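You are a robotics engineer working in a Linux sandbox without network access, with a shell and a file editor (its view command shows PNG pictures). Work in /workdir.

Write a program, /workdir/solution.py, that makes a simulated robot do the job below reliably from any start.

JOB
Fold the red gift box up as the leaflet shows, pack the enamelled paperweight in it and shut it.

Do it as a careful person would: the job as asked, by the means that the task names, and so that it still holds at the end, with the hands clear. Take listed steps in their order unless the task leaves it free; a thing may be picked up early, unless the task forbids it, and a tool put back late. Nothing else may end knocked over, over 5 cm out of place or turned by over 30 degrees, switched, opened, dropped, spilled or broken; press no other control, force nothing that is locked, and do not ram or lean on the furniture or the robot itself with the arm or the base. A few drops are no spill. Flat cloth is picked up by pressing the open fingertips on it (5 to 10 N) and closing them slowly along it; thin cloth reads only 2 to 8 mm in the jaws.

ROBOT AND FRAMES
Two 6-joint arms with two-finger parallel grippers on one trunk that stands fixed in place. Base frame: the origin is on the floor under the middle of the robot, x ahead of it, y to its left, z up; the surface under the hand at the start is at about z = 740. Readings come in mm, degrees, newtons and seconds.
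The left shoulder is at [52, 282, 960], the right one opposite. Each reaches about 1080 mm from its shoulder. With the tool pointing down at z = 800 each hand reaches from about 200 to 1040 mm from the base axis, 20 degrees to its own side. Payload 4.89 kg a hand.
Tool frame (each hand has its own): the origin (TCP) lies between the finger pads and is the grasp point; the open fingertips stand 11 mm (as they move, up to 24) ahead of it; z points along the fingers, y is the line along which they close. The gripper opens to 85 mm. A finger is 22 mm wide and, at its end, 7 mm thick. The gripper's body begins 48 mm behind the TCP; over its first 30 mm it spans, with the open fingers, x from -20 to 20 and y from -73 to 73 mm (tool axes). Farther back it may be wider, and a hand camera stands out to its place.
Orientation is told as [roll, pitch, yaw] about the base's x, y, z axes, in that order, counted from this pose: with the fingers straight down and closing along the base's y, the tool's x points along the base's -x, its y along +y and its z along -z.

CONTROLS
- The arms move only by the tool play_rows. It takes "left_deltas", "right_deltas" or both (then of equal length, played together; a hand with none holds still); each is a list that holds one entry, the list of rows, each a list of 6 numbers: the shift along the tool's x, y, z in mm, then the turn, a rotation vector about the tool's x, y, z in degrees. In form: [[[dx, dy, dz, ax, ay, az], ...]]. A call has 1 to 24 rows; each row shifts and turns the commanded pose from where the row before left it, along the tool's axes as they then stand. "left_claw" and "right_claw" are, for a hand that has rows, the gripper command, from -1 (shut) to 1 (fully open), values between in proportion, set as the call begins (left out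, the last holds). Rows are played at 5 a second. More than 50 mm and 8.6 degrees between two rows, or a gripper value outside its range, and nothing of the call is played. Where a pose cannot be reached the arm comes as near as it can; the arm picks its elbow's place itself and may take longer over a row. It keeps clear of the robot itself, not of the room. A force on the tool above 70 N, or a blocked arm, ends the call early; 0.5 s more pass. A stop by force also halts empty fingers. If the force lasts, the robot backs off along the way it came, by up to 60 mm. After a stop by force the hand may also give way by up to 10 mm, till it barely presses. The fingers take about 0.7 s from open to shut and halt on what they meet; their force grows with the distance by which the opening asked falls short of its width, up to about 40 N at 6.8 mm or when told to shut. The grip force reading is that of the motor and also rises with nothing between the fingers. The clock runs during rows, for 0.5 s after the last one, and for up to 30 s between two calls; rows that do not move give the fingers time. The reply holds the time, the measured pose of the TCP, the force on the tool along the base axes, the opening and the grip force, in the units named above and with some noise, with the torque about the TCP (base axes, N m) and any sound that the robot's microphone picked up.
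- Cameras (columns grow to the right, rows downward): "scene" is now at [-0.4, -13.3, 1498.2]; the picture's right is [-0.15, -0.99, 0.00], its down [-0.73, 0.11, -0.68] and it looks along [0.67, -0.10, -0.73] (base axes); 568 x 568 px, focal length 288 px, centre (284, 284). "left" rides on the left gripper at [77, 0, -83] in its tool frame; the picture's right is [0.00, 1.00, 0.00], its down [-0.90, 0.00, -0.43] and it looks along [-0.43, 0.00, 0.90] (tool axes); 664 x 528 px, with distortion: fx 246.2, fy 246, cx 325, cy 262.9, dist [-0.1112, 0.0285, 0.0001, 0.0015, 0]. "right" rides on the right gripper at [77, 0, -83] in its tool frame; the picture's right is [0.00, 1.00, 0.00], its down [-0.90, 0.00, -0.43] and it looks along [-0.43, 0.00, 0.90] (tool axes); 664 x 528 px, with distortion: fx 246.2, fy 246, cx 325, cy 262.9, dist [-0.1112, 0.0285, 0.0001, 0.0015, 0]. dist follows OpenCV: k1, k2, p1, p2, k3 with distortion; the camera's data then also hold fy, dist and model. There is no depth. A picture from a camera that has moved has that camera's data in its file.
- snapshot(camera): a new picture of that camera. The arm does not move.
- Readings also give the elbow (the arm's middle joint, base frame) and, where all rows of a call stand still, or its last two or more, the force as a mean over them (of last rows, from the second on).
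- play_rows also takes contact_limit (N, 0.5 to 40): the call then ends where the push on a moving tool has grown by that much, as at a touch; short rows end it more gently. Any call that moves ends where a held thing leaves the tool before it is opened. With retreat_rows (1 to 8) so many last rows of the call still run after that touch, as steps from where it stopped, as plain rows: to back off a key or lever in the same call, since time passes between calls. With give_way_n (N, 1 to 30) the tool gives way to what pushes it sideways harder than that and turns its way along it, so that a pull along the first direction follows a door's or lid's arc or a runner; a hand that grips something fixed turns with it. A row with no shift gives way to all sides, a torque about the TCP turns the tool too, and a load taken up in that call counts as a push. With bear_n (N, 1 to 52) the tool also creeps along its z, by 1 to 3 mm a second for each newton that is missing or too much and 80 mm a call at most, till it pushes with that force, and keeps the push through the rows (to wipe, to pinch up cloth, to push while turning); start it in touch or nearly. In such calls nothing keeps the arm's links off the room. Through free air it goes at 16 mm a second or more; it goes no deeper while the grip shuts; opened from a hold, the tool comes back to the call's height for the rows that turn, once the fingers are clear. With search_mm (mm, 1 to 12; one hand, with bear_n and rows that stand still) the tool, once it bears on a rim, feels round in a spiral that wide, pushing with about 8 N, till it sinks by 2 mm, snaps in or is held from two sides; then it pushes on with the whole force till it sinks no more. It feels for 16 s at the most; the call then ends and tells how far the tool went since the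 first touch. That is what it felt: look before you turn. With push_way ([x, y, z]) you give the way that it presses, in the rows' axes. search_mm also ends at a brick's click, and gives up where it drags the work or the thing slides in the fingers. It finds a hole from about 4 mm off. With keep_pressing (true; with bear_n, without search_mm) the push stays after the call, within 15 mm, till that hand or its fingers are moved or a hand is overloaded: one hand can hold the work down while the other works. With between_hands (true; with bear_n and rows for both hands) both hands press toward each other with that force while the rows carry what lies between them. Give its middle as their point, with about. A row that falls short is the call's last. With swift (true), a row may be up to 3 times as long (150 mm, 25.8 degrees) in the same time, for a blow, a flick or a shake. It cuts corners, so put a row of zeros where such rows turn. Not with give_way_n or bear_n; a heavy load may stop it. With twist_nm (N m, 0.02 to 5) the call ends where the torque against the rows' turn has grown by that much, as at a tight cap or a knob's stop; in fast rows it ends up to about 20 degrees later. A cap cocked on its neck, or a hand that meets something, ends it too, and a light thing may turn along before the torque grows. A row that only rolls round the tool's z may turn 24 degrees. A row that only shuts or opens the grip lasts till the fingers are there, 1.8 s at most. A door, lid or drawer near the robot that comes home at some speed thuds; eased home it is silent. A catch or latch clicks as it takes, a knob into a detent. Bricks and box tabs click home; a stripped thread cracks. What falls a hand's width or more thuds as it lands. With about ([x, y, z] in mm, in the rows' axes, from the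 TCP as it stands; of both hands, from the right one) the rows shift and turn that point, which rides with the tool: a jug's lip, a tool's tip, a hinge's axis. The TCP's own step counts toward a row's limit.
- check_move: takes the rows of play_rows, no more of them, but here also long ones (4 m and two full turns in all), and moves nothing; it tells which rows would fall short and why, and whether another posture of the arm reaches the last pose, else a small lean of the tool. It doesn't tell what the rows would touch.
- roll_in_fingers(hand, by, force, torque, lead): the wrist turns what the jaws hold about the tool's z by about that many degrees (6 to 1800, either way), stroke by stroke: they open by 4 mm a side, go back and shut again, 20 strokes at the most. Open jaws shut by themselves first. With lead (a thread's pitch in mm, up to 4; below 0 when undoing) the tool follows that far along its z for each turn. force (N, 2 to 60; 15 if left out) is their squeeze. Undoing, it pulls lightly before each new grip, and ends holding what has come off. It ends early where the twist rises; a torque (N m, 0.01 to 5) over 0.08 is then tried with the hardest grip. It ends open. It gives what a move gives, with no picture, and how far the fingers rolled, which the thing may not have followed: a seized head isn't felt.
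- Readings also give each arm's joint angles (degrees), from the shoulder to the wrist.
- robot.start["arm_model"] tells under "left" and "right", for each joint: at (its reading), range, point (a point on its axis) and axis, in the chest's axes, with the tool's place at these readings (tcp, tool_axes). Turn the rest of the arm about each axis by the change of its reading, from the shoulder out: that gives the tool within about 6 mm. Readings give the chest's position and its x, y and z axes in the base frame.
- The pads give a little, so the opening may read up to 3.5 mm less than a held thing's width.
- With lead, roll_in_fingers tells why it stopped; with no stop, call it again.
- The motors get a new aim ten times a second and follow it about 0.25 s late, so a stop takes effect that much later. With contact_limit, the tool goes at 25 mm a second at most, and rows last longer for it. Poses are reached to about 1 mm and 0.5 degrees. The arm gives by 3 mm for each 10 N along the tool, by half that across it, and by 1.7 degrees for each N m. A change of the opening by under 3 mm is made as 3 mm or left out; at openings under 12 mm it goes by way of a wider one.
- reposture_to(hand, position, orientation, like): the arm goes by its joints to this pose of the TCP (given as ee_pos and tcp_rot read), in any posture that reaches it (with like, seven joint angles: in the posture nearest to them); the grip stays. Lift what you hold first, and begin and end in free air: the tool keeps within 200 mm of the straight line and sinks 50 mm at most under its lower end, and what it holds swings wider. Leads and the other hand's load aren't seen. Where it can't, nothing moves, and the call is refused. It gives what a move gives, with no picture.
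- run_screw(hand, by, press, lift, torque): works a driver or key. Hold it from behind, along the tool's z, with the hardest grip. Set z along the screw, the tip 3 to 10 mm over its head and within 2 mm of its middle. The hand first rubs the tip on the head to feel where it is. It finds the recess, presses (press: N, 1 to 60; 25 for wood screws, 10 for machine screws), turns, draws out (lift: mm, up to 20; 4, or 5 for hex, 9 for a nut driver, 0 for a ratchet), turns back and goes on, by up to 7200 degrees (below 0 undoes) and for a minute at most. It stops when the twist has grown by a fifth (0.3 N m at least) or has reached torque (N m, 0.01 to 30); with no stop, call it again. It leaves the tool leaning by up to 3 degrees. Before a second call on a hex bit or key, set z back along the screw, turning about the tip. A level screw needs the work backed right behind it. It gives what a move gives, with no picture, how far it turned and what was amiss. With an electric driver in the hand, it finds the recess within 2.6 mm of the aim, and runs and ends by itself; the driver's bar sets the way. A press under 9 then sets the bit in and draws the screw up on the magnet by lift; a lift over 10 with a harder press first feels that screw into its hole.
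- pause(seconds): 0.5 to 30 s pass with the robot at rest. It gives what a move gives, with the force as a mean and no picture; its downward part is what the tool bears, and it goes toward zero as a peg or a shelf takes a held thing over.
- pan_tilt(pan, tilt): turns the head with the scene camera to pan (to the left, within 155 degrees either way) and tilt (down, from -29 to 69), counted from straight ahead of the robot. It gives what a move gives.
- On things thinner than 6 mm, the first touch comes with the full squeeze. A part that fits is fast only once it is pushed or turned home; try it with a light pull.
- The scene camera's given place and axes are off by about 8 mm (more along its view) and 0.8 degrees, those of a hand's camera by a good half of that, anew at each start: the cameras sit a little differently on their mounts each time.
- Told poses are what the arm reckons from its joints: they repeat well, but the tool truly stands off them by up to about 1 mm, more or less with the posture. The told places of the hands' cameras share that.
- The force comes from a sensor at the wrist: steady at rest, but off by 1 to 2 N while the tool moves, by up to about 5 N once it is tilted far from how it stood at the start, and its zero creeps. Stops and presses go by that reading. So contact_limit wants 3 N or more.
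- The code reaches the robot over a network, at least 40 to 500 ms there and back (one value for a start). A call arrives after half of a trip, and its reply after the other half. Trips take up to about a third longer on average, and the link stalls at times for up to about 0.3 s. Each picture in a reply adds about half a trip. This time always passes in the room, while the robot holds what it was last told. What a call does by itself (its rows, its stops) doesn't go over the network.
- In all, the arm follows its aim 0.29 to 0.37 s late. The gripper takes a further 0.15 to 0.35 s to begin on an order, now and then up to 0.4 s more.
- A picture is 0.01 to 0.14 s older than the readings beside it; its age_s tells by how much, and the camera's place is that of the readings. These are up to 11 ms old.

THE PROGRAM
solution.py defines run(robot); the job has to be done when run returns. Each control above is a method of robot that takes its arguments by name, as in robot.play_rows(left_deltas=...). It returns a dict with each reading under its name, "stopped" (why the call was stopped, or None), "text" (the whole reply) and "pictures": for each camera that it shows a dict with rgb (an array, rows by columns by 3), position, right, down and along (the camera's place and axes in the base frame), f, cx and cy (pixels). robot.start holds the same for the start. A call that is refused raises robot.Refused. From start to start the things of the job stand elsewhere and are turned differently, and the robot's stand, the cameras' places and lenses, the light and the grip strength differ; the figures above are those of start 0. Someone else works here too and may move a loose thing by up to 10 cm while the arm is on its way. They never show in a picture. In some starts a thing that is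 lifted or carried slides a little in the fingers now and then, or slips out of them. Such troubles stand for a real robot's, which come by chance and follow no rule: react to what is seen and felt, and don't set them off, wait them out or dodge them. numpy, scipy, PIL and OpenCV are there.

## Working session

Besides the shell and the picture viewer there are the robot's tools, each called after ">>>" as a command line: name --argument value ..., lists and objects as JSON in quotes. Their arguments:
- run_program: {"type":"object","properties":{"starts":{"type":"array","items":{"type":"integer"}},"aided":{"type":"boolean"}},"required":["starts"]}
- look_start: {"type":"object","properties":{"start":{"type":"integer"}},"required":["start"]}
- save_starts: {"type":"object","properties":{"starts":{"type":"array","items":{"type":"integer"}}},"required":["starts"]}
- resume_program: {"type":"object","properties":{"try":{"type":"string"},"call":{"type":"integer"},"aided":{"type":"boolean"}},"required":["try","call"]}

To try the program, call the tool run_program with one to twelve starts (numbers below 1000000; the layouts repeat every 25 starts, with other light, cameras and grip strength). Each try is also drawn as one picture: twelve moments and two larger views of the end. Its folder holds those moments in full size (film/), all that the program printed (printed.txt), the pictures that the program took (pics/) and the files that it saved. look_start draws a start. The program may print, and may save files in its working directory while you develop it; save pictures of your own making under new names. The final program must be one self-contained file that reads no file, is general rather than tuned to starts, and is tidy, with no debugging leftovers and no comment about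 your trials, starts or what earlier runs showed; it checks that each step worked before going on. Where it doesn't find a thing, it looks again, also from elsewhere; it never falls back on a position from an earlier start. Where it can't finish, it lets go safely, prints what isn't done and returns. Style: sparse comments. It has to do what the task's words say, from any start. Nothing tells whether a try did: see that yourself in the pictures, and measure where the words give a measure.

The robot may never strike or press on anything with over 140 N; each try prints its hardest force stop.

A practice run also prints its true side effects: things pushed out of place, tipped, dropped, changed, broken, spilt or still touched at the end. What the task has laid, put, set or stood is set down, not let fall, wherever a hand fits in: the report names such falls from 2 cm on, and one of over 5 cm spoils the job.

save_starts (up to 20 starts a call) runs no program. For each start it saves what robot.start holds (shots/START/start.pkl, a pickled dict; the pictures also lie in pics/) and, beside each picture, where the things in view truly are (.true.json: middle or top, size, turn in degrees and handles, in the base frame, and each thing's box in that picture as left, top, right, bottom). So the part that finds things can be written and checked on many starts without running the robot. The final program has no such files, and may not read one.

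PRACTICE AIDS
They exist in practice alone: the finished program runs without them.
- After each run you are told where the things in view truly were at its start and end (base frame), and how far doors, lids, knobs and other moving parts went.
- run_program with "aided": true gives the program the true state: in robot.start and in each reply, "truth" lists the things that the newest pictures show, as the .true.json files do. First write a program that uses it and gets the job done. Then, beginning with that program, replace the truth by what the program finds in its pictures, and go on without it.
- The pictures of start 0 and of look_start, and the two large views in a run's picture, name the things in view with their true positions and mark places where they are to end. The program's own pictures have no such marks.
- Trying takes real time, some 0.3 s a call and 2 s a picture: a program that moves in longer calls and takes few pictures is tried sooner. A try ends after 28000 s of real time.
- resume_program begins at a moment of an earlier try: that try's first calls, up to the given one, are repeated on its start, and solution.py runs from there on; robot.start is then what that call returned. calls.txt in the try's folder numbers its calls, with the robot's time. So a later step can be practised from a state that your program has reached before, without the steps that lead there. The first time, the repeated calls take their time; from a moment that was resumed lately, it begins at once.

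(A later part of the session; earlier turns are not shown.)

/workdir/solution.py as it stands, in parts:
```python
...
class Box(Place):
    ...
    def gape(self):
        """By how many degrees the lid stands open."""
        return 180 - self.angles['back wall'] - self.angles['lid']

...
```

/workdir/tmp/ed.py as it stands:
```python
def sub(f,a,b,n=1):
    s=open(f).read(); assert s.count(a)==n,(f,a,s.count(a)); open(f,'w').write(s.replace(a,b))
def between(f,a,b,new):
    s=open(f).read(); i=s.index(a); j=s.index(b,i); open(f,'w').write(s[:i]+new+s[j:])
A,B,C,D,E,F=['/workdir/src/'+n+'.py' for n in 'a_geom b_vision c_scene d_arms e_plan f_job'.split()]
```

```bash
cd /workdir && cat build.sh && wc -l src/* && grep -n "gape" src/*.py
```

```text
#!/bin/bash
# build.sh final | build.sh dev ['extra python lines']
cd /workdir; cat src/[a-f]_*.py > solution.py
if [ "$1" = dev ]; then cat dev.py >> solution.py; echo "$2" >> solution.py; fi
python3 -c "import ast;ast.parse(open('solution.py').read())" && python3 -m pyflakes solution.py 2>/dev/null | head
  179 src/a_geom.py
  189 src/b_vision.py
  138 src/c_scene.py
  175 src/d_arms.py
  161 src/e_plan.py
  775 src/f_job.py
 1617 total
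src/a_geom.py:158:    def gape(self):
src/f_job.py:720:        if self.box.gape() > 42:
src/f_job.py:727:            if self.box.gape() < 20 or self.tuck_flap(deeper):
src/f_job.py:740:        if self.box.gape() < 20:
src/f_job.py:743:        if self.box.gape() > 6:
```

```bash
cd /workdir && cat src/f_job.py
```

```text
# ---------------------------------------------------------------- the job

ROLL = ('front wall', 'wall top', 'inner wall')


class Job:
    def __init__(self, robot):
        self.robot, self.arms = robot, Arms(robot)
        self.mounts = {name: np.zeros(6) for name in MOUNT_ERROR}
        self.box = self.table = self.pin = self.pinned = None
        self.done, self.tried = [], []
        self.height, self.margin, self.dropped = HOVER, 2, False

    def agenda(self):
        sides = ['side-', 'side+'] if not self.box or abs(wrap(self.box.yaw)) < 90 else ['side+', 'side-']
        return [task for task in ['find'] + sides + AFTER_SIDES if task not in self.done]

    def do(self, task):
        kind = task.rstrip('+-')
        if kind == 'find':
            self.find()
        else:
            self.make_room()
            {'side': self.fold_side, 'front ear': self.fold_ear, 'back ear': self.fold_ear, 'front wall': self.roll_front,
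             'back wall': self.raise_back, 'wing': self.fold_wing, 'flap': self.fold_flap,
             'pack': self.pack, 'shut': self.shut}[kind](task)
        self.done.append(task)

    # ---- looking

    def view(self, camera):
        return View(camera, self.robot.snapshot(camera=camera)['pictures'][camera], self.mounts[camera])

    def outlooks(self):
        """Views of the table, each from somewhere else."""
        self.park()
        yield self.view('scene')
        pan, tilt = self.robot.start['head pan, tilt']
        for aside in (25, -25):
            self.robot.pan_tilt(pan=pan + aside, tilt=tilt)
            view = self.view('scene')
            self.robot.pan_tilt(pan=pan, tilt=tilt)
            yield view
        for hand, k in SIGN.items():
            self.arms.settle(hand, np.array([600, 100 * k, TABLE + 320, 180, -10, 0]), opening=85)
            view = self.view(hand)
            self.park()
            yield view

    def locate(self, view, guess, shift=128, twist=40):
        """The box in a view, sought ever farther from a guess; None if too little of it shows."""
        def fits(box):
            hits, share = agreement(view, box)
            return hits >= 28 and share > 0.75

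        def trials():
            yield [fit_box([view], guess, spans=spans) for spans in ((5, 3, 2), (12, 6, 3, 2), (16, 12, 8, 5, 3, 2))]
            searched = search_box(view, guess, shift, twist)
            yield [searched]
            sides = [side for side in ('side+', 'side-') if side in guess.angles]
            yield [fit_box([view], box.bent({side: angle}), spans=(5, 3, 2))
                   for box in (guess, searched) for side in sides for angle in (70, 76, 82, 88, 94)]

        for boxes in trials():
            if any(map(fits, boxes)):
                return best_fit(view, filter(fits, boxes))
        return None

    def look(self, hand, tolerance=20):
        """Correct the box's place with a hand's camera; while it is pinned, a poor view may pass."""
        view = self.view(hand)
        seen = self.locate(view, self.box)
        if seen:
            expected, self.box = self.box, seen
            if seen.gap(expected) > tolerance:
                raise Trouble('the box has moved')
        elif self.pin is None:
            raise Trouble('the box is not seen where it should be')
        return view

    def survey(self):
        """Find the box again, first from afar and then from above."""
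        for view in self.outlooks():
            rough = self.locate(view, self.box) or self.locate(view, self.box, 200, 180) or self.box
            scene = view if view.name == 'scene' else self.view('scene')
            hand = LEFT if rough.origin[1] > 0 else RIGHT
            self.arms.settle(hand, within_reach(hand, np.r_[rough.world(MIDDLE) + [-50, 0, 210], 180, 0, 0]), opening=85)
            above = self.view(hand)
            guesses = [rough, self.box] + ([match_cover(above, self.box)] if 'lid' in self.box.angles else [])
            seen = list(filter(None, (self.locate(above, guess) for guess in guesses)))
            if seen:
                self.box = best_fit(above, seen)
                if self.agenda()[0] not in ('pack', 'shut'):
                    self.table = Table(scene, self.box)
                return
            self.park()
        raise Trouble('the box is not to be seen')

    def find(self):
        """Find the blank, and use its known outline to calibrate all three cameras."""
        for mount in self.mounts.values():
            mount[:] = 0
        self.box = next(filter(None, (find_blank(view) for view in self.outlooks())), None)
        if not self.box:
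            raise Trouble('the blank is not to be seen')
        scene, views = self.view('scene'), []
        rough = fit_box([scene], self.box)
        for hand, k in SIGN.items():
            for offset in [(-20, 90 * k, 130, *leaning(90 * k, 20)), (-10, 0, 140, 180, 0, 0),
                           (-50, -70 * k, 160, -90 * k, 0, 0), (-90, 20 * k, 180, 180, -15, 0)]:
                self.arms.settle(hand, within_reach(hand, np.r_[self.box.world(MIDDLE), 0, 0, 0] + offset), opening=85)
                views.append(self.view(hand))
                self.box = search_box(views[-1], self.box, 64, 5)
            self.park()
        scene.mount[:3] = scene.axes @ (self.box.world(MIDDLE) - rough.world(MIDDLE))
        self.box = fit_box(views + [scene], self.box, calibrate=True, spans=(16, 10, 6, 3, 2))
        shares = [agreement(view, self.box)[1] for view in views + [scene]]
        if min(shares) < 0.65 or np.mean(shares) < 0.88:
            raise Trouble('the views of the blank disagree')
        self.table = Table(scene, self.box)

    # ---- getting about

    def lift_clear(self, hand):
        arms, self.pin = self.arms, None
        if 1.5 < arms.width(hand) < 8:
            arms.grip(hand, 30)
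        pose = arms.aim[hand]
        if arms.width(hand) > 8 and np.linalg.norm(pose[4:]) > 20 and pose[2] < TABLE + self.height - 10:
            arms.move(hand, within_reach(hand, pose - np.r_[50 * tool_axes(pose)[:, 2], 0, 0, 0]))
        arms.rise(hand, self.height)

    def let_go(self):
        for hand in sorted(SIGN, key=lambda hand: -self.arms.measured(hand)[2]):
            self.lift_clear(hand)

    def retire(self, hand, aside=ASIDE, height=290):
        self.lift_clear(hand)
        spot = within_reach(hand, np.array([430, aside * SIGN[hand], TABLE + height, 180 - 60 * SIGN[hand], 0, 0]))
        if np.linalg.norm(self.arms.aim[hand][:3] - spot[:3]) > 20:
            clear = within_reach(hand, self.arms.aim[hand] + [0, 0, 20, 0, 0, 0])
            self.arms.settle(hand, clear, at_height(spot, max(clear[2] - TABLE, height)), spot)

    def park(self):
        """Both hands out of the scene camera's way; one that the other blocks goes second."""
        hands = sorted(SIGN, key=lambda hand: SIGN[hand] * self.arms.aim[hand][1])
        with suppress(OutOfReach):
            self.let_go()
            self.retire(hands[0])
        for hand in hands[::-1]:
            self.retire(hand)

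    def step_aside(self, hand, *places, gap=290):
        """Take a hand out of the other's way, to its own side of the box and of these places."""
        k = SIGN[hand]
        aside = gap + max(k * place.world(MIDDLE)[1] for place in (self.box, *places))
        if k * self.arms.aim[hand][1] > aside - 20:
            self.lift_clear(hand)
        elif hand == RIGHT and aside > ASIDE:
            self.retire(hand)
        else:
            self.retire(hand, aside, self.height + 20)

    def hover(self, hand, spot, opening=0):
        self.arms.rise(hand, self.height)
        if self.pin is None:
            self.step_aside(OTHER[hand])
        self.arms.settle(hand, at_height(self.box.pose(*spot), self.height), opening=opening)
        return self.look(hand)

    def hold(self, hand, spot, force):
        """Pin the card with shut fingertips; the push stays while the other hand works."""
        self.hover(hand, spot)
        pose = self.box.pose(*spot)
        self.arms.descend(hand, pose + [0, 0, 16, 0, 0, 0])
        before = self.arms.force(hand)
        self.arms.move(hand, pose + [0, 0, 9, 0, 0, 0], step=4)
        self.arms.bear(hand, force, keep_pressing=True)
        strain = (self.arms.force(hand) - before)[:2]
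        self.arms.bear(hand, force, self.arms.aim[hand] + np.r_[0.25 * strain, 0, 0, 0, 0], keep_pressing=True)
        if (self.arms.force(hand) - before)[2] < force / 2 or abs(self.arms.measured(hand)[2] - pose[2] - 6) > 7:
            raise Trouble('the holding hand found no firm card')

    def pinch(self, hand, pose, what):
        if self.arms.settle(hand, pose, step=10, contact_limit=6):
            raise Trouble(f'the fingers landed on the {what}')
        self.arms.grip(hand, 0)
        if not 1.5 < self.arms.width(hand) < 8:
            self.arms.grip(hand, 30)
            raise Trouble(f'the fingers missed the {what}')

    def take_station(self, task, force=40, opening=0):
        """Set one hand to hold the box and the other over its work; returns the station and the worker's view."""
        def merit(way):
            spare = leeway(self.table, way, self.box.origin[None, :2], self.box.yaw)[0]
            return spare > 0, -self.tried.count((task, way.worker)), spare

        station = max(stations(task, self.box.yaw), key=merit)
        self.tried.append((task, station.worker))
        if station.hold is None:
            self.let_go()
            self.step_aside(OTHER[station.worker], gap=450)
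        elif self.pin is None or not np.allclose(self.pin, station.hold, atol=3):
            self.let_go()
            self.hold(OTHER[station.worker], station.hold, force)
            self.pin, self.pinned = station.hold, self.box
        return station, self.hover(station.worker, station.spots[0], opening)

    # ---- moving the box to where both hands reach it

    def make_room(self):
        tasks = self.agenda()
        count = 2 if tasks[0] == 'pack' and not self.dropped else 1
        urgent, later = tasks[:count], tasks[count:]

        def spare(place):
            return min(best_leeway(self.table, task, place.origin[None, :2], place.yaw)[0] for task in urgent)

        for _ in range(5):
            if spare(self.box) >= self.margin:
                return
            ends = [end for end in ENDS if 'side' + end in self.done]
            goal = choose_place(self.table, self.box, urgent, later if ends else [], self.margin, sliding=not ends)
            if spare(goal) < spare(self.box) + 5:
                break
            self.let_go()
            if ends:
                self.carry(goal, ends)
            else:
                self.slide(goal)
        if spare(self.box) < -15:
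            raise Trouble('there is no room to work')

    def slide(self, goal):
        """Draw the flat blank toward a place with a fingertip; it follows only part of the way."""
        shift = self.box.local(goal.origin)
        way = shift / np.linalg.norm(shift)
        start = MIDDLE + 25 * way
        finish = start + min(np.linalg.norm(shift) / 0.6, 90) * way
        options = [(hand, leaning(180 - 50 * k - self.box.yaw, lean)) for hand, k in SIGN.items() for lean in (0, 25)]
        hand, tool = max(options, key=lambda option: min(
            reach(option[0], self.box.pose(*spot, *option[1])) for spot in (start, finish)))
        self.hold(hand, (*start, *tool), 12)
        self.arms.bear(hand, 12, self.arms.aim[hand] + np.r_[self.box.axes @ (finish - start), 0, 0, 0], step=8)
        self.arms.rise(hand, self.height)
        self.box = self.box.moved(self.box.child(*0.6 * (finish - start)[:2], 0))
        self.look(hand, tolerance=np.inf)

    def carry(self, goal, ends):
        hand, grip, way = plan_carry(self.table, self.box, goal, ends, 28 if 'pack' in self.done else 14)
        self.step_aside(OTHER[hand], *way, gap=330)
        self.hover(hand, grip, opening=30)
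        self.arms.descend(hand, self.box.pose(*grip))
        self.arms.grip(hand, 0)
        if not 1.5 < self.arms.width(hand) < 8:
            self.arms.grip(hand, 30)
            raise Trouble('the fingers missed the side wall')
        try:
            blocked = self.arms.move(hand, *(place.pose(*grip) + [0, 0, 1.5, 0, 0, 0] for place in [self.box] + way),
                                     step=15, carrying=True, contact_limit=12)
        finally:
            x, y, _, azimuth, _, _ = self.arms.measured(hand)
            self.box = self.box.moved(Place(x, y, azimuth - grip[3], TABLE).child(-grip[0], 0, 0))
            self.arms.grip(hand, 30)
        if blocked:
            raise Trouble('the box met something')
        self.arms.rise(hand, self.height)
        self.look(hand, tolerance=60)

    # ---- folding

    def lift_edge(self, hand, at, length, push, top):
        """Press a fingertip against a flat panel's cut edge and lift it by friction; tells whether it was felt to rise.

        at(u, z) is the pose with the finger's face u out from the hinge and its end z above the table."""
        arms = self.arms
        outward = at(1, 0)[:3] - at(0, 0)[:3]

        def height():
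            return arms.measured(hand)[2] - TABLE

        arms.descend(hand, at(length + 6, 4.5))
        free = arms.force(hand)
        # A panel that juts far over the table's edge droops.
        skim = 0.7 if self.table.support(at(length - 11, 0)) > -20 else -5
        for depth in (-1.8, -2.6, -3.4):
            arms.move(hand, at(length + 6, depth), step=1, rest=2)
            if (arms.force(hand) - free)[2] > 2.5:
                skim = height() + 0.8
                break
        u, z, pressure, retakes = length + 2, skim + 0.3, 0.0, 3
        arms.move(hand, at(length + 6, z), at(u, z), step=3, rest=1)
        while pressure < push - 1.5:
            if u < length - 14:
                arms.move(hand, at(u + 3, 8), at(length + 7, 8))
                return False
            if pressure > 2.5 and height() > skim + 0.45 and retakes:
                u, retakes = u + 0.3 * pressure + 0.7, retakes - 1
            else:
                u -= np.clip(0.3 * (push - pressure), 0.5, 2)
            z += np.clip(0.7 * (skim - height()), -0.6, 0.6)
            arms.move(hand, at(u, z), rest=1)
            pressure = (arms.force(hand) - free) @ outward
        hinge = u + 0.3 * pressure - length
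        arms.move(hand, *(at(hinge + (length - 0.3 * push) * c + 1.2 * s, z + (length - 0.4 * push) * s + 1.2 * (1 - c))
                          for c, s in map(cs, np.arange(3.5, top + 0.1, 3.5))), step=4)
        lifted = np.linalg.norm(arms.force(hand) - free) > 4
        c, s = cs(top)
        arms.move(hand, at(length * c + 8, length * s + 8), at(length + 7, length * s + 8))
        return lifted

    def check_angles(self, hand, least, spot=None):
        """Look at panels that were just bent, in doubt also from over a spot; each has to reach its least angle."""
        def fault(view):
            for name in least:
                angle = read_angle(view, self.box, name)
< truncated lines 319-473 >
...ngles.update(RAISED)
        self.see_cover(LEFT)
        if self.box.angles['back wall'] < 35:
            raise Trouble('the cover sank back')

    def fold_wing(self, name):
        """Twist a wing inward between the fingers, then squeeze it against the lid."""
        arms, hand, s = self.arms, self.take_station(name, 48, 85)[0].worker, ENDS[name[-1]]

        def at(angle, y=170):
            return self.box.pose(*on_wing(name, self.box.angles, angle, y))

        def on_lid(x, off, y=172):
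            return self.box.pose(*astride('lid', self.box.angles, s * x, y, off))

        angle = 0
        if name in self.box.loose:
            arms.move(hand, on_lid(66, 20, 260), opening=70, rest=2)
            angle = read_angle(self.look(hand), self.box, name)
        self.box.loose.add(name)
        if angle < 50:
            arms.settle(hand, at(angle, 215), opening=50)
            self.pinch(hand, at(angle), 'wing')
            arms.move(hand, *map(at, np.linspace(angle, 128, 17)), rest=5)
            arms.move(hand, *map(at, range(120, 63, -8)))
            arms.grip(hand, 24)
            arms.move(hand, at(64, 225))
        if angle < 85:
            arms.settle(hand, on_lid(130, -2, 225), on_lid(130, -2), opening=40)
            arms.move(hand, on_lid(86, -2), step=8, rest=1)
            arms.grip(hand, 20)
            arms.move(hand, on_lid(80, 8.5), on_lid(62, 8.5), step=5, rest=1)
            squeeze = 14.5 if angle < 70 else 12.0
            arms.move(hand, on_lid(62, squeeze / 2 - 1.5), step=2, opening=squeeze, rest=3)
            arms.pause(3)
            arms.move(hand, on_lid(66, 20), step=5, opening=70, rest=2)
            arms.move(hand, on_lid(66, 20, 260), rest=1)
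        self.box.angles[name] = 90
        self.check_angles(hand, {name: 82})

    def fold_flap(self, name):
        """Pinch the flap and turn it about its crease. It is left underbent: its spring keeps the lid shut."""
        arms, hand = self.arms, self.take_station(name, 48, 85)[0].worker
        bend = read_angle(self.see_cover(hand), self.box, name) if name in self.box.loose else 0
        rest = np.array([self.box.angles['back wall'], self.box.angles['lid']])

        def on_flap(angle, y=219.5):
            wall, lid = rest + (np.array([32, 0]) - rest) * max(angle - 50, 0) / 53
            return self.box.pose(*astride(name, {'back wall': wall, 'lid': lid, name: angle}, 0, y))

        self.box.loose.add(name)
        if bend < 45:
            arms.settle(hand, on_flap(bend, 260), opening=50)
            self.pinch(hand, on_flap(bend), name)
            arms.move(hand, *map(on_flap, np.linspace(bend, 103, 16)), rest=1)
            arms.pause(5)
            arms.move(hand, *map(on_flap, np.linspace(103, 55, 8)), rest=1)
            arms.grip(hand, 30)
            arms.move(hand, on_flap(55, 270))
        self.box.angles[name] = 57
        if read_angle(self.see_cover(hand), self.box, name) < 35:
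            raise Trouble('the flap sprang back')
        self.box.loose.discard(name)

    # ---- packing

    def floor_at(self, place):
        """Height of what lies under a place: the bottom of the box or the table."""
        return TABLE + CARD * (np.abs(self.box.local(place.origin)[:2]) < [91, 54]).all()

    def seek_weight(self):
        """Look in and before the box, then everywhere; what the scene camera shows is checked from above."""
        view = self.hover(RIGHT, (0, -40, 0, 180), opening=75)
        weight = find_weight(view, self.table, self.box.child(0, -90, 0), 140, self.dropped)
        if weight:
            return weight
        for view in self.outlooks():
            weight = find_weight(view, self.table, WORKSPACE, 520)
            if weight and view.name == 'scene':
                x, y, _ = weight.origin
                hand = LEFT if y > 50 else RIGHT
                above = np.array([x - 50, np.clip(y, -ASIDE, ASIDE), TABLE + 300, 180, 0, 0])
                self.arms.settle(hand, within_reach(hand, above), opening=75)
                weight = find_weight(self.view(hand), self.table, weight, 150)
            if weight:
                return weight
            self.park()
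        raise Trouble('the paperweight is not to be seen')

    def pack(self, task):
        """Lay the paperweight before the box, look at both again, then lift it in."""
        moved = None
        for _ in range(9):
            weight, moved = moved or self.seek_weight(), None
            ends = self.box.local(weight.world([[65, 0, 0], [-65, 0, 0]]))[:, :2]
            (x, y), flat = ends.mean(0), weight.lie != 'on edge'
            if flat and (np.abs(ends - [0, 5]) < [78, 22]).all():
                return
            if not flat and self.floor_at(weight) > TABLE and y < -24:
                self.draw_off_wall(weight)
                continue
            if self.floor_at(weight) > TABLE or (flat and (np.abs(ends - [0, -135]) < [160, 35]).all()):
                goal = self.box.child(0, 1, 0)
            elif abs(x) < 110 and -100 < y < 0:
                self.carry(self.box.child(0, 130 + y, 0), ENDS)
                continue
            else:
                goal = max((self.box.child(x, -140, 0) for x in (0, 30, -30, 60)), key=lambda place: min(
                    self.table.support(place.origin), self.table.clearance(place.origin, for_weight=True) - 35, 50))
            hand, grip, flip = choose_grip(weight, goal)
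            seen = self.home_in(hand, weight, grip)
            if seen and seen.gap(weight) < 40:
                self.shift_weight(hand, grip, seen, goal, flip)
            else:
                moved = seen
        raise Trouble('the paperweight does not come to lie in the box')

    def draw_off_wall(self, weight):
        """No finger fits between the front wall and a paperweight on edge against it; a fingertip on top draws it in."""
        arms, above = self.arms, at_height(weight.pose(0, 0, 0, 180), 50)
        arms.move(RIGHT, at_height(above, self.height), opening=0)
        arms.descend(RIGHT, above)
        arms.move(RIGHT, at_height(above, 43), step=2, rest=1)
        arms.move(RIGHT, at_height(above, 44) + np.r_[self.box.axes @ [0, 32, 0], 0, 0, 0], step=4, contact_limit=20)

    def home_in(self, hand, weight, grip):
        """Come down on the paperweight look by look, as long as it stays; returns where it was last seen."""
        arms, seen = self.arms, weight
        self.step_aside(OTHER[hand], weight, gap=350)
        arms.rise(hand, self.height)
        arms.move(hand, within_reach(hand, at_height(weight.pose(*grip), self.height)))
        for height in (HOVER, 60, 45):
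            arms.settle(hand, at_height(seen.pose(*grip), max(height, 41 + grip[2])), opening=75)
            seen.origin[2] = self.floor_at(seen)
            seen = find_weight(self.view(hand), self.table, seen, 130, self.dropped)
            if not seen or seen.gap(weight) >= 40:
                break
        return seen

    def pick(self, hand, weight, grip):
        arms = self.arms
        width = 22 if weight.lie == 'on edge' else 42
        arms.move(hand, at_height(weight.pose(*grip), 48), opening=width + 22, rest=1)
        arms.descend(hand, weight.pose(*grip), careful_from=48)
        arms.grip(hand, 0)
        if abs(arms.width(hand) - width) > 5:
            arms.grip(hand, width + 22)
            raise Trouble('the fingers missed the paperweight')

    def shift_weight(self, hand, grip, weight, goal, flip):
        """Carry the paperweight just above the table, and higher only across the front wall."""
        arms = self.arms
        self.pick(hand, weight, grip)
        # One that has rolled off the front wall stands with its enamel away from it.
        enamel = (weight.lie == 'on edge') * (1 if weight.origin[2] > TABLE else -1)
        goal, opening = goal.child(0, 22 * enamel, flip), arms.width(hand) + 14
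        goal.origin[2] = self.floor_at(goal)
        start, end = weight.pose(*grip), goal.pose(*grip)
        (x, y, _), (x2, y2, _) = self.box.local([weight.origin, goal.origin])
        if goal.origin[2] > weight.origin[2]:
            over = [(-104, 12), (-100, 47), (-100, 47), (-88, 51), (-88, 51), (-15, 51), (y2, 38)]
            spots = [(x, y, 12)] * 2 + [(x2, *spot) for spot in over]
        elif goal.origin[2] > TABLE:
            spots = [(x, y, 12), (x, min(y, y2), 12), (x2, y2, 12)]
        else:
            via = self.box.local(plan_shift(self.table, self.box, hand, start, end)[:3])
            spots = [(x, y, 12), (*via[:2], 12), (x2, y2, 12)]
        way = [np.r_[self.box.world(np.add(spot, [0, 0, grip[2]])), (start if k < 2 else end)[3:]]
               for k, spot in enumerate(spots)]
        try:
            arms.move(hand, *way, step=20, carrying=True)
            self.lower(hand, end[2])
        except Trouble:
            self.dropped = True
            if arms.width(hand) > 15:
                nearest = np.argmin([np.linalg.norm((pose - arms.aim[hand])[:2]) for pose in way[::-1]])
                arms.move(hand, *way[::-1][nearest:], step=20, carrying=True)
                self.lower(hand, start[2])
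            raise
        finally:
            arms.grip(hand, opening)
        if enamel:
            top = end + [0, 0, 31, 0, 0, 0]
            arms.move(hand, top, top, top - np.r_[self.box.axes @ [0, 42 * enamel, 0], 0, 0, 0], step=8, rest=2)
        arms.rise(hand, 110)

    def lower(self, hand, z):
        arms = self.arms
        for limit in (4, 6, 8):
            if arms.width(hand) < 15:
                raise Trouble('the paperweight slipped out')
            arms.move(hand, at_height(arms.aim[hand], z - TABLE - 3), step=5, contact_limit=limit, carrying=True)
            if arms.measured(hand)[2] < z + 4:
                break
        if arms.measured(hand)[2] > z + 17:
            raise Trouble('something is in the way of the paperweight')

    # ---- shutting

    def cover_finger(self, y, z):
        """Left hand, open and leaning: its upper finger at (y, z), its lower one behind the back wall."""
        (c, s), short = cs(35), short_tips(60)
        return self.box.pose(0, y + 33.5 * c - short * s, z - 33.5 * s - short * c, 180, 0, 35)

    def ajar(self, angle, back=0):
        c, s = cs(angle)
        return self.cover_finger(6.5 + back, 41 + back + 50 * s / c + (1.35 + 3.5 * abs(cs(angle - 35)[1])) / c)

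    def swing_cover(self):
        def on_lid(wall, lid, out, clear=0):
            (c, s), (c2, s2) = cs(wall), cs(wall + lid)
            off = clear + 1.35 + 3.5 * abs(cs(145 - wall - lid)[1])
            return self.cover_finger(56.5 + 43.1 * c + out * c2 + off * s2, 1.35 + 43.1 * s + out * s2 - off * c2)

        wall, lid = self.box.angles['back wall'], self.box.angles['lid']
        self.arms.settle(LEFT, on_lid(wall, lid, 120, 50), on_lid(wall, lid, 88, 20), opening=60)
        path = [(wall, lid, 88), (60, 13, 88), (75, 15, 88), (88, 17, 88), (90, 30, 80), (90, 43, 62)]
        self.arms.move(LEFT, *(on_lid(max(w, wall), max(a, lid), out) for w, a, out in path), self.ajar(42), step=10, rest=1)

    def tuck_flap(self, deeper):
        """Push the flap in behind the front wall while the lid comes down; tells whether it went in and stayed."""
        arms = self.arms

        def face(y, z):
            return self.box.pose(0, y - 10.9, z - 1.5, -90, 0, -8)

        arms.settle(RIGHT, face(-85, 66), step=15)
        arms.move(LEFT, self.ajar(30), step=6, rest=1)
        spring = arms.force(LEFT)
        push = [(-70, 66), (-66, 63), (-62, 58), (-56, 54), (-50, 52), (deeper - 43.5, 51.5)]
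        arms.move(RIGHT, *(face(*p) for p in push), step=4, rest=1)
        arms.move(LEFT, *map(self.ajar, (25, 20, 16, 12)), step=2, rest=2)
        blocked = (arms.force(LEFT) - spring)[2] > 9
        arms.move(RIGHT, face(-56, 54), face(-62, 90), step=10)
        if blocked:
            return False
        arms.move(RIGHT, self.box.pose(0, -62, 105, 180))
        view = self.view(RIGHT)
        lines = self.box.world([[(x, y, 45) for y in range(-85, -45)] for x in (-88, -60, -40, -20)])
        corner, *middle = (sample(view.redness, view.project(lines)) > RED).argmax(1)
        return np.median(middle) > corner - 5

    def shut(self, task):
        """The left hand swings the cover over, the right tucks the flap in and presses the lid down."""
        arms, behind = self.arms, self.take_station(task, force=25)[0].spots[0]
        # From behind, the cover hides most of the tray, so the holding hand's view counts as much.
        self.box.origin = (self.box.origin + self.pinned.origin) / 2
        if self.box.gape() > 42:
            self.swing_cover()
        else:
            arms.settle(LEFT, self.ajar(42, 60), self.ajar(42), opening=60)
        self.pin = None
        arms.settle(RIGHT, self.box.pose(0, -70, 62, *leaning(-90, 30)), step=15)
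        for deeper in (0, 2, 4):
            if self.box.gape() < 20 or self.tuck_flap(deeper):
                break
            arms.move(RIGHT, self.box.pose(0, -110, 105, -90, 0, -8))
            arms.move(LEFT, self.ajar(42), step=6)
        else:
            self.leave_cover(42)
            raise Trouble('the flap will not go in')
        arms.move(LEFT, self.ajar(8), step=2)
        arms.settle(RIGHT, self.box.pose(0, -62, 105, -90, 0, -8), self.box.pose(0, -40, 92, -90, 0, -8))
        arms.move(RIGHT, self.box.pose(0, -36, 48, -90, 0, -8), step=3, rest=3, contact_limit=25)
        arms.move(RIGHT, arms.aim[RIGHT] + [0, 0, 12, 0, 0, 0], self.box.pose(0, -80, 130, -90, 0, -8), step=15)
        self.box.angles.update(dict.fromkeys(('back wall', 'lid', 'flap'), 90))
        self.leave_cover(8)
        if self.box.gape() < 20:
            # A lid that is only just ajar shows best from behind.
            self.hover(LEFT, behind, 85)
        if self.box.gape() > 6:
            self.box.angles['flap'] = 50
            raise Trouble('the lid stands open')

    def leave_cover(self, angle):
        """Take the left hand off the lid and see where that comes to rest."""
        self.arms.move(LEFT, self.ajar(angle, 8), step=5)
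        self.arms.move(LEFT, self.ajar(angle, 115), step=20)
        self.arms.rise(LEFT, self.height)
        self.arms.pause(3)
        self.see_cover(RIGHT, (-70, -40, 0, 180))


def run(robot):
    job = Job(robot)
    failures = []
    while job.agenda():
        task = job.agenda()[0]
        try:
            if failures[-1:] == [task] and task != 'find':
                job.survey()
            job.do(task)
        except (Trouble, robot.Refused) as trouble:
            print(f'{task}: {trouble}')
            failures.append(task)
            job.margin += 15 * isinstance(trouble, NoRoom)
            if failures.count(task) > (9 if task == 'pack' else 4):
                print('Not done:', ', '.join(job.agenda()))
                break
    try:
        job.park()
    except (Trouble, robot.Refused) as trouble:
        print(f'The hands could not be parked: {trouble}')
```

```bash
cd /workdir && python3 - <<'E'
import sys; sys.path.insert(0,'tmp')
from ed import *
sub(F,"if self.box.gape() > 6:","if self.box.gape() > 7:")
E
./build.sh final; grep -c "truth\|pickle" solution.py; rm -rf old/src_108; cp -r src old/src_108; cp solution.py old/solution_108.py; wc -l solution.py; tail -25 solution.py
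```

```text
0
1617 solution.py
        self.arms.rise(LEFT, self.height)
        self.arms.pause(3)
        self.see_cover(RIGHT, (-70, -40, 0, 180))


def run(robot):
    job = Job(robot)
    failures = []
    while job.agenda():
        task = job.agenda()[0]
        try:
            if failures[-1:] == [task] and task != 'find':
                job.survey()
            job.do(task)
        except (Trouble, robot.Refused) as trouble:
            print(f'{task}: {trouble}')
            failures.append(task)
            job.margin += 15 * isinstance(trouble, NoRoom)
            if failures.count(task) > (9 if task == 'pack' else 4):
                print('Not done:', ', '.join(job.agenda()))
                break
    try:
        job.park()
    except (Trouble, robot.Refused) as trouble:
        print(f'The hands could not be parked: {trouble}')
```

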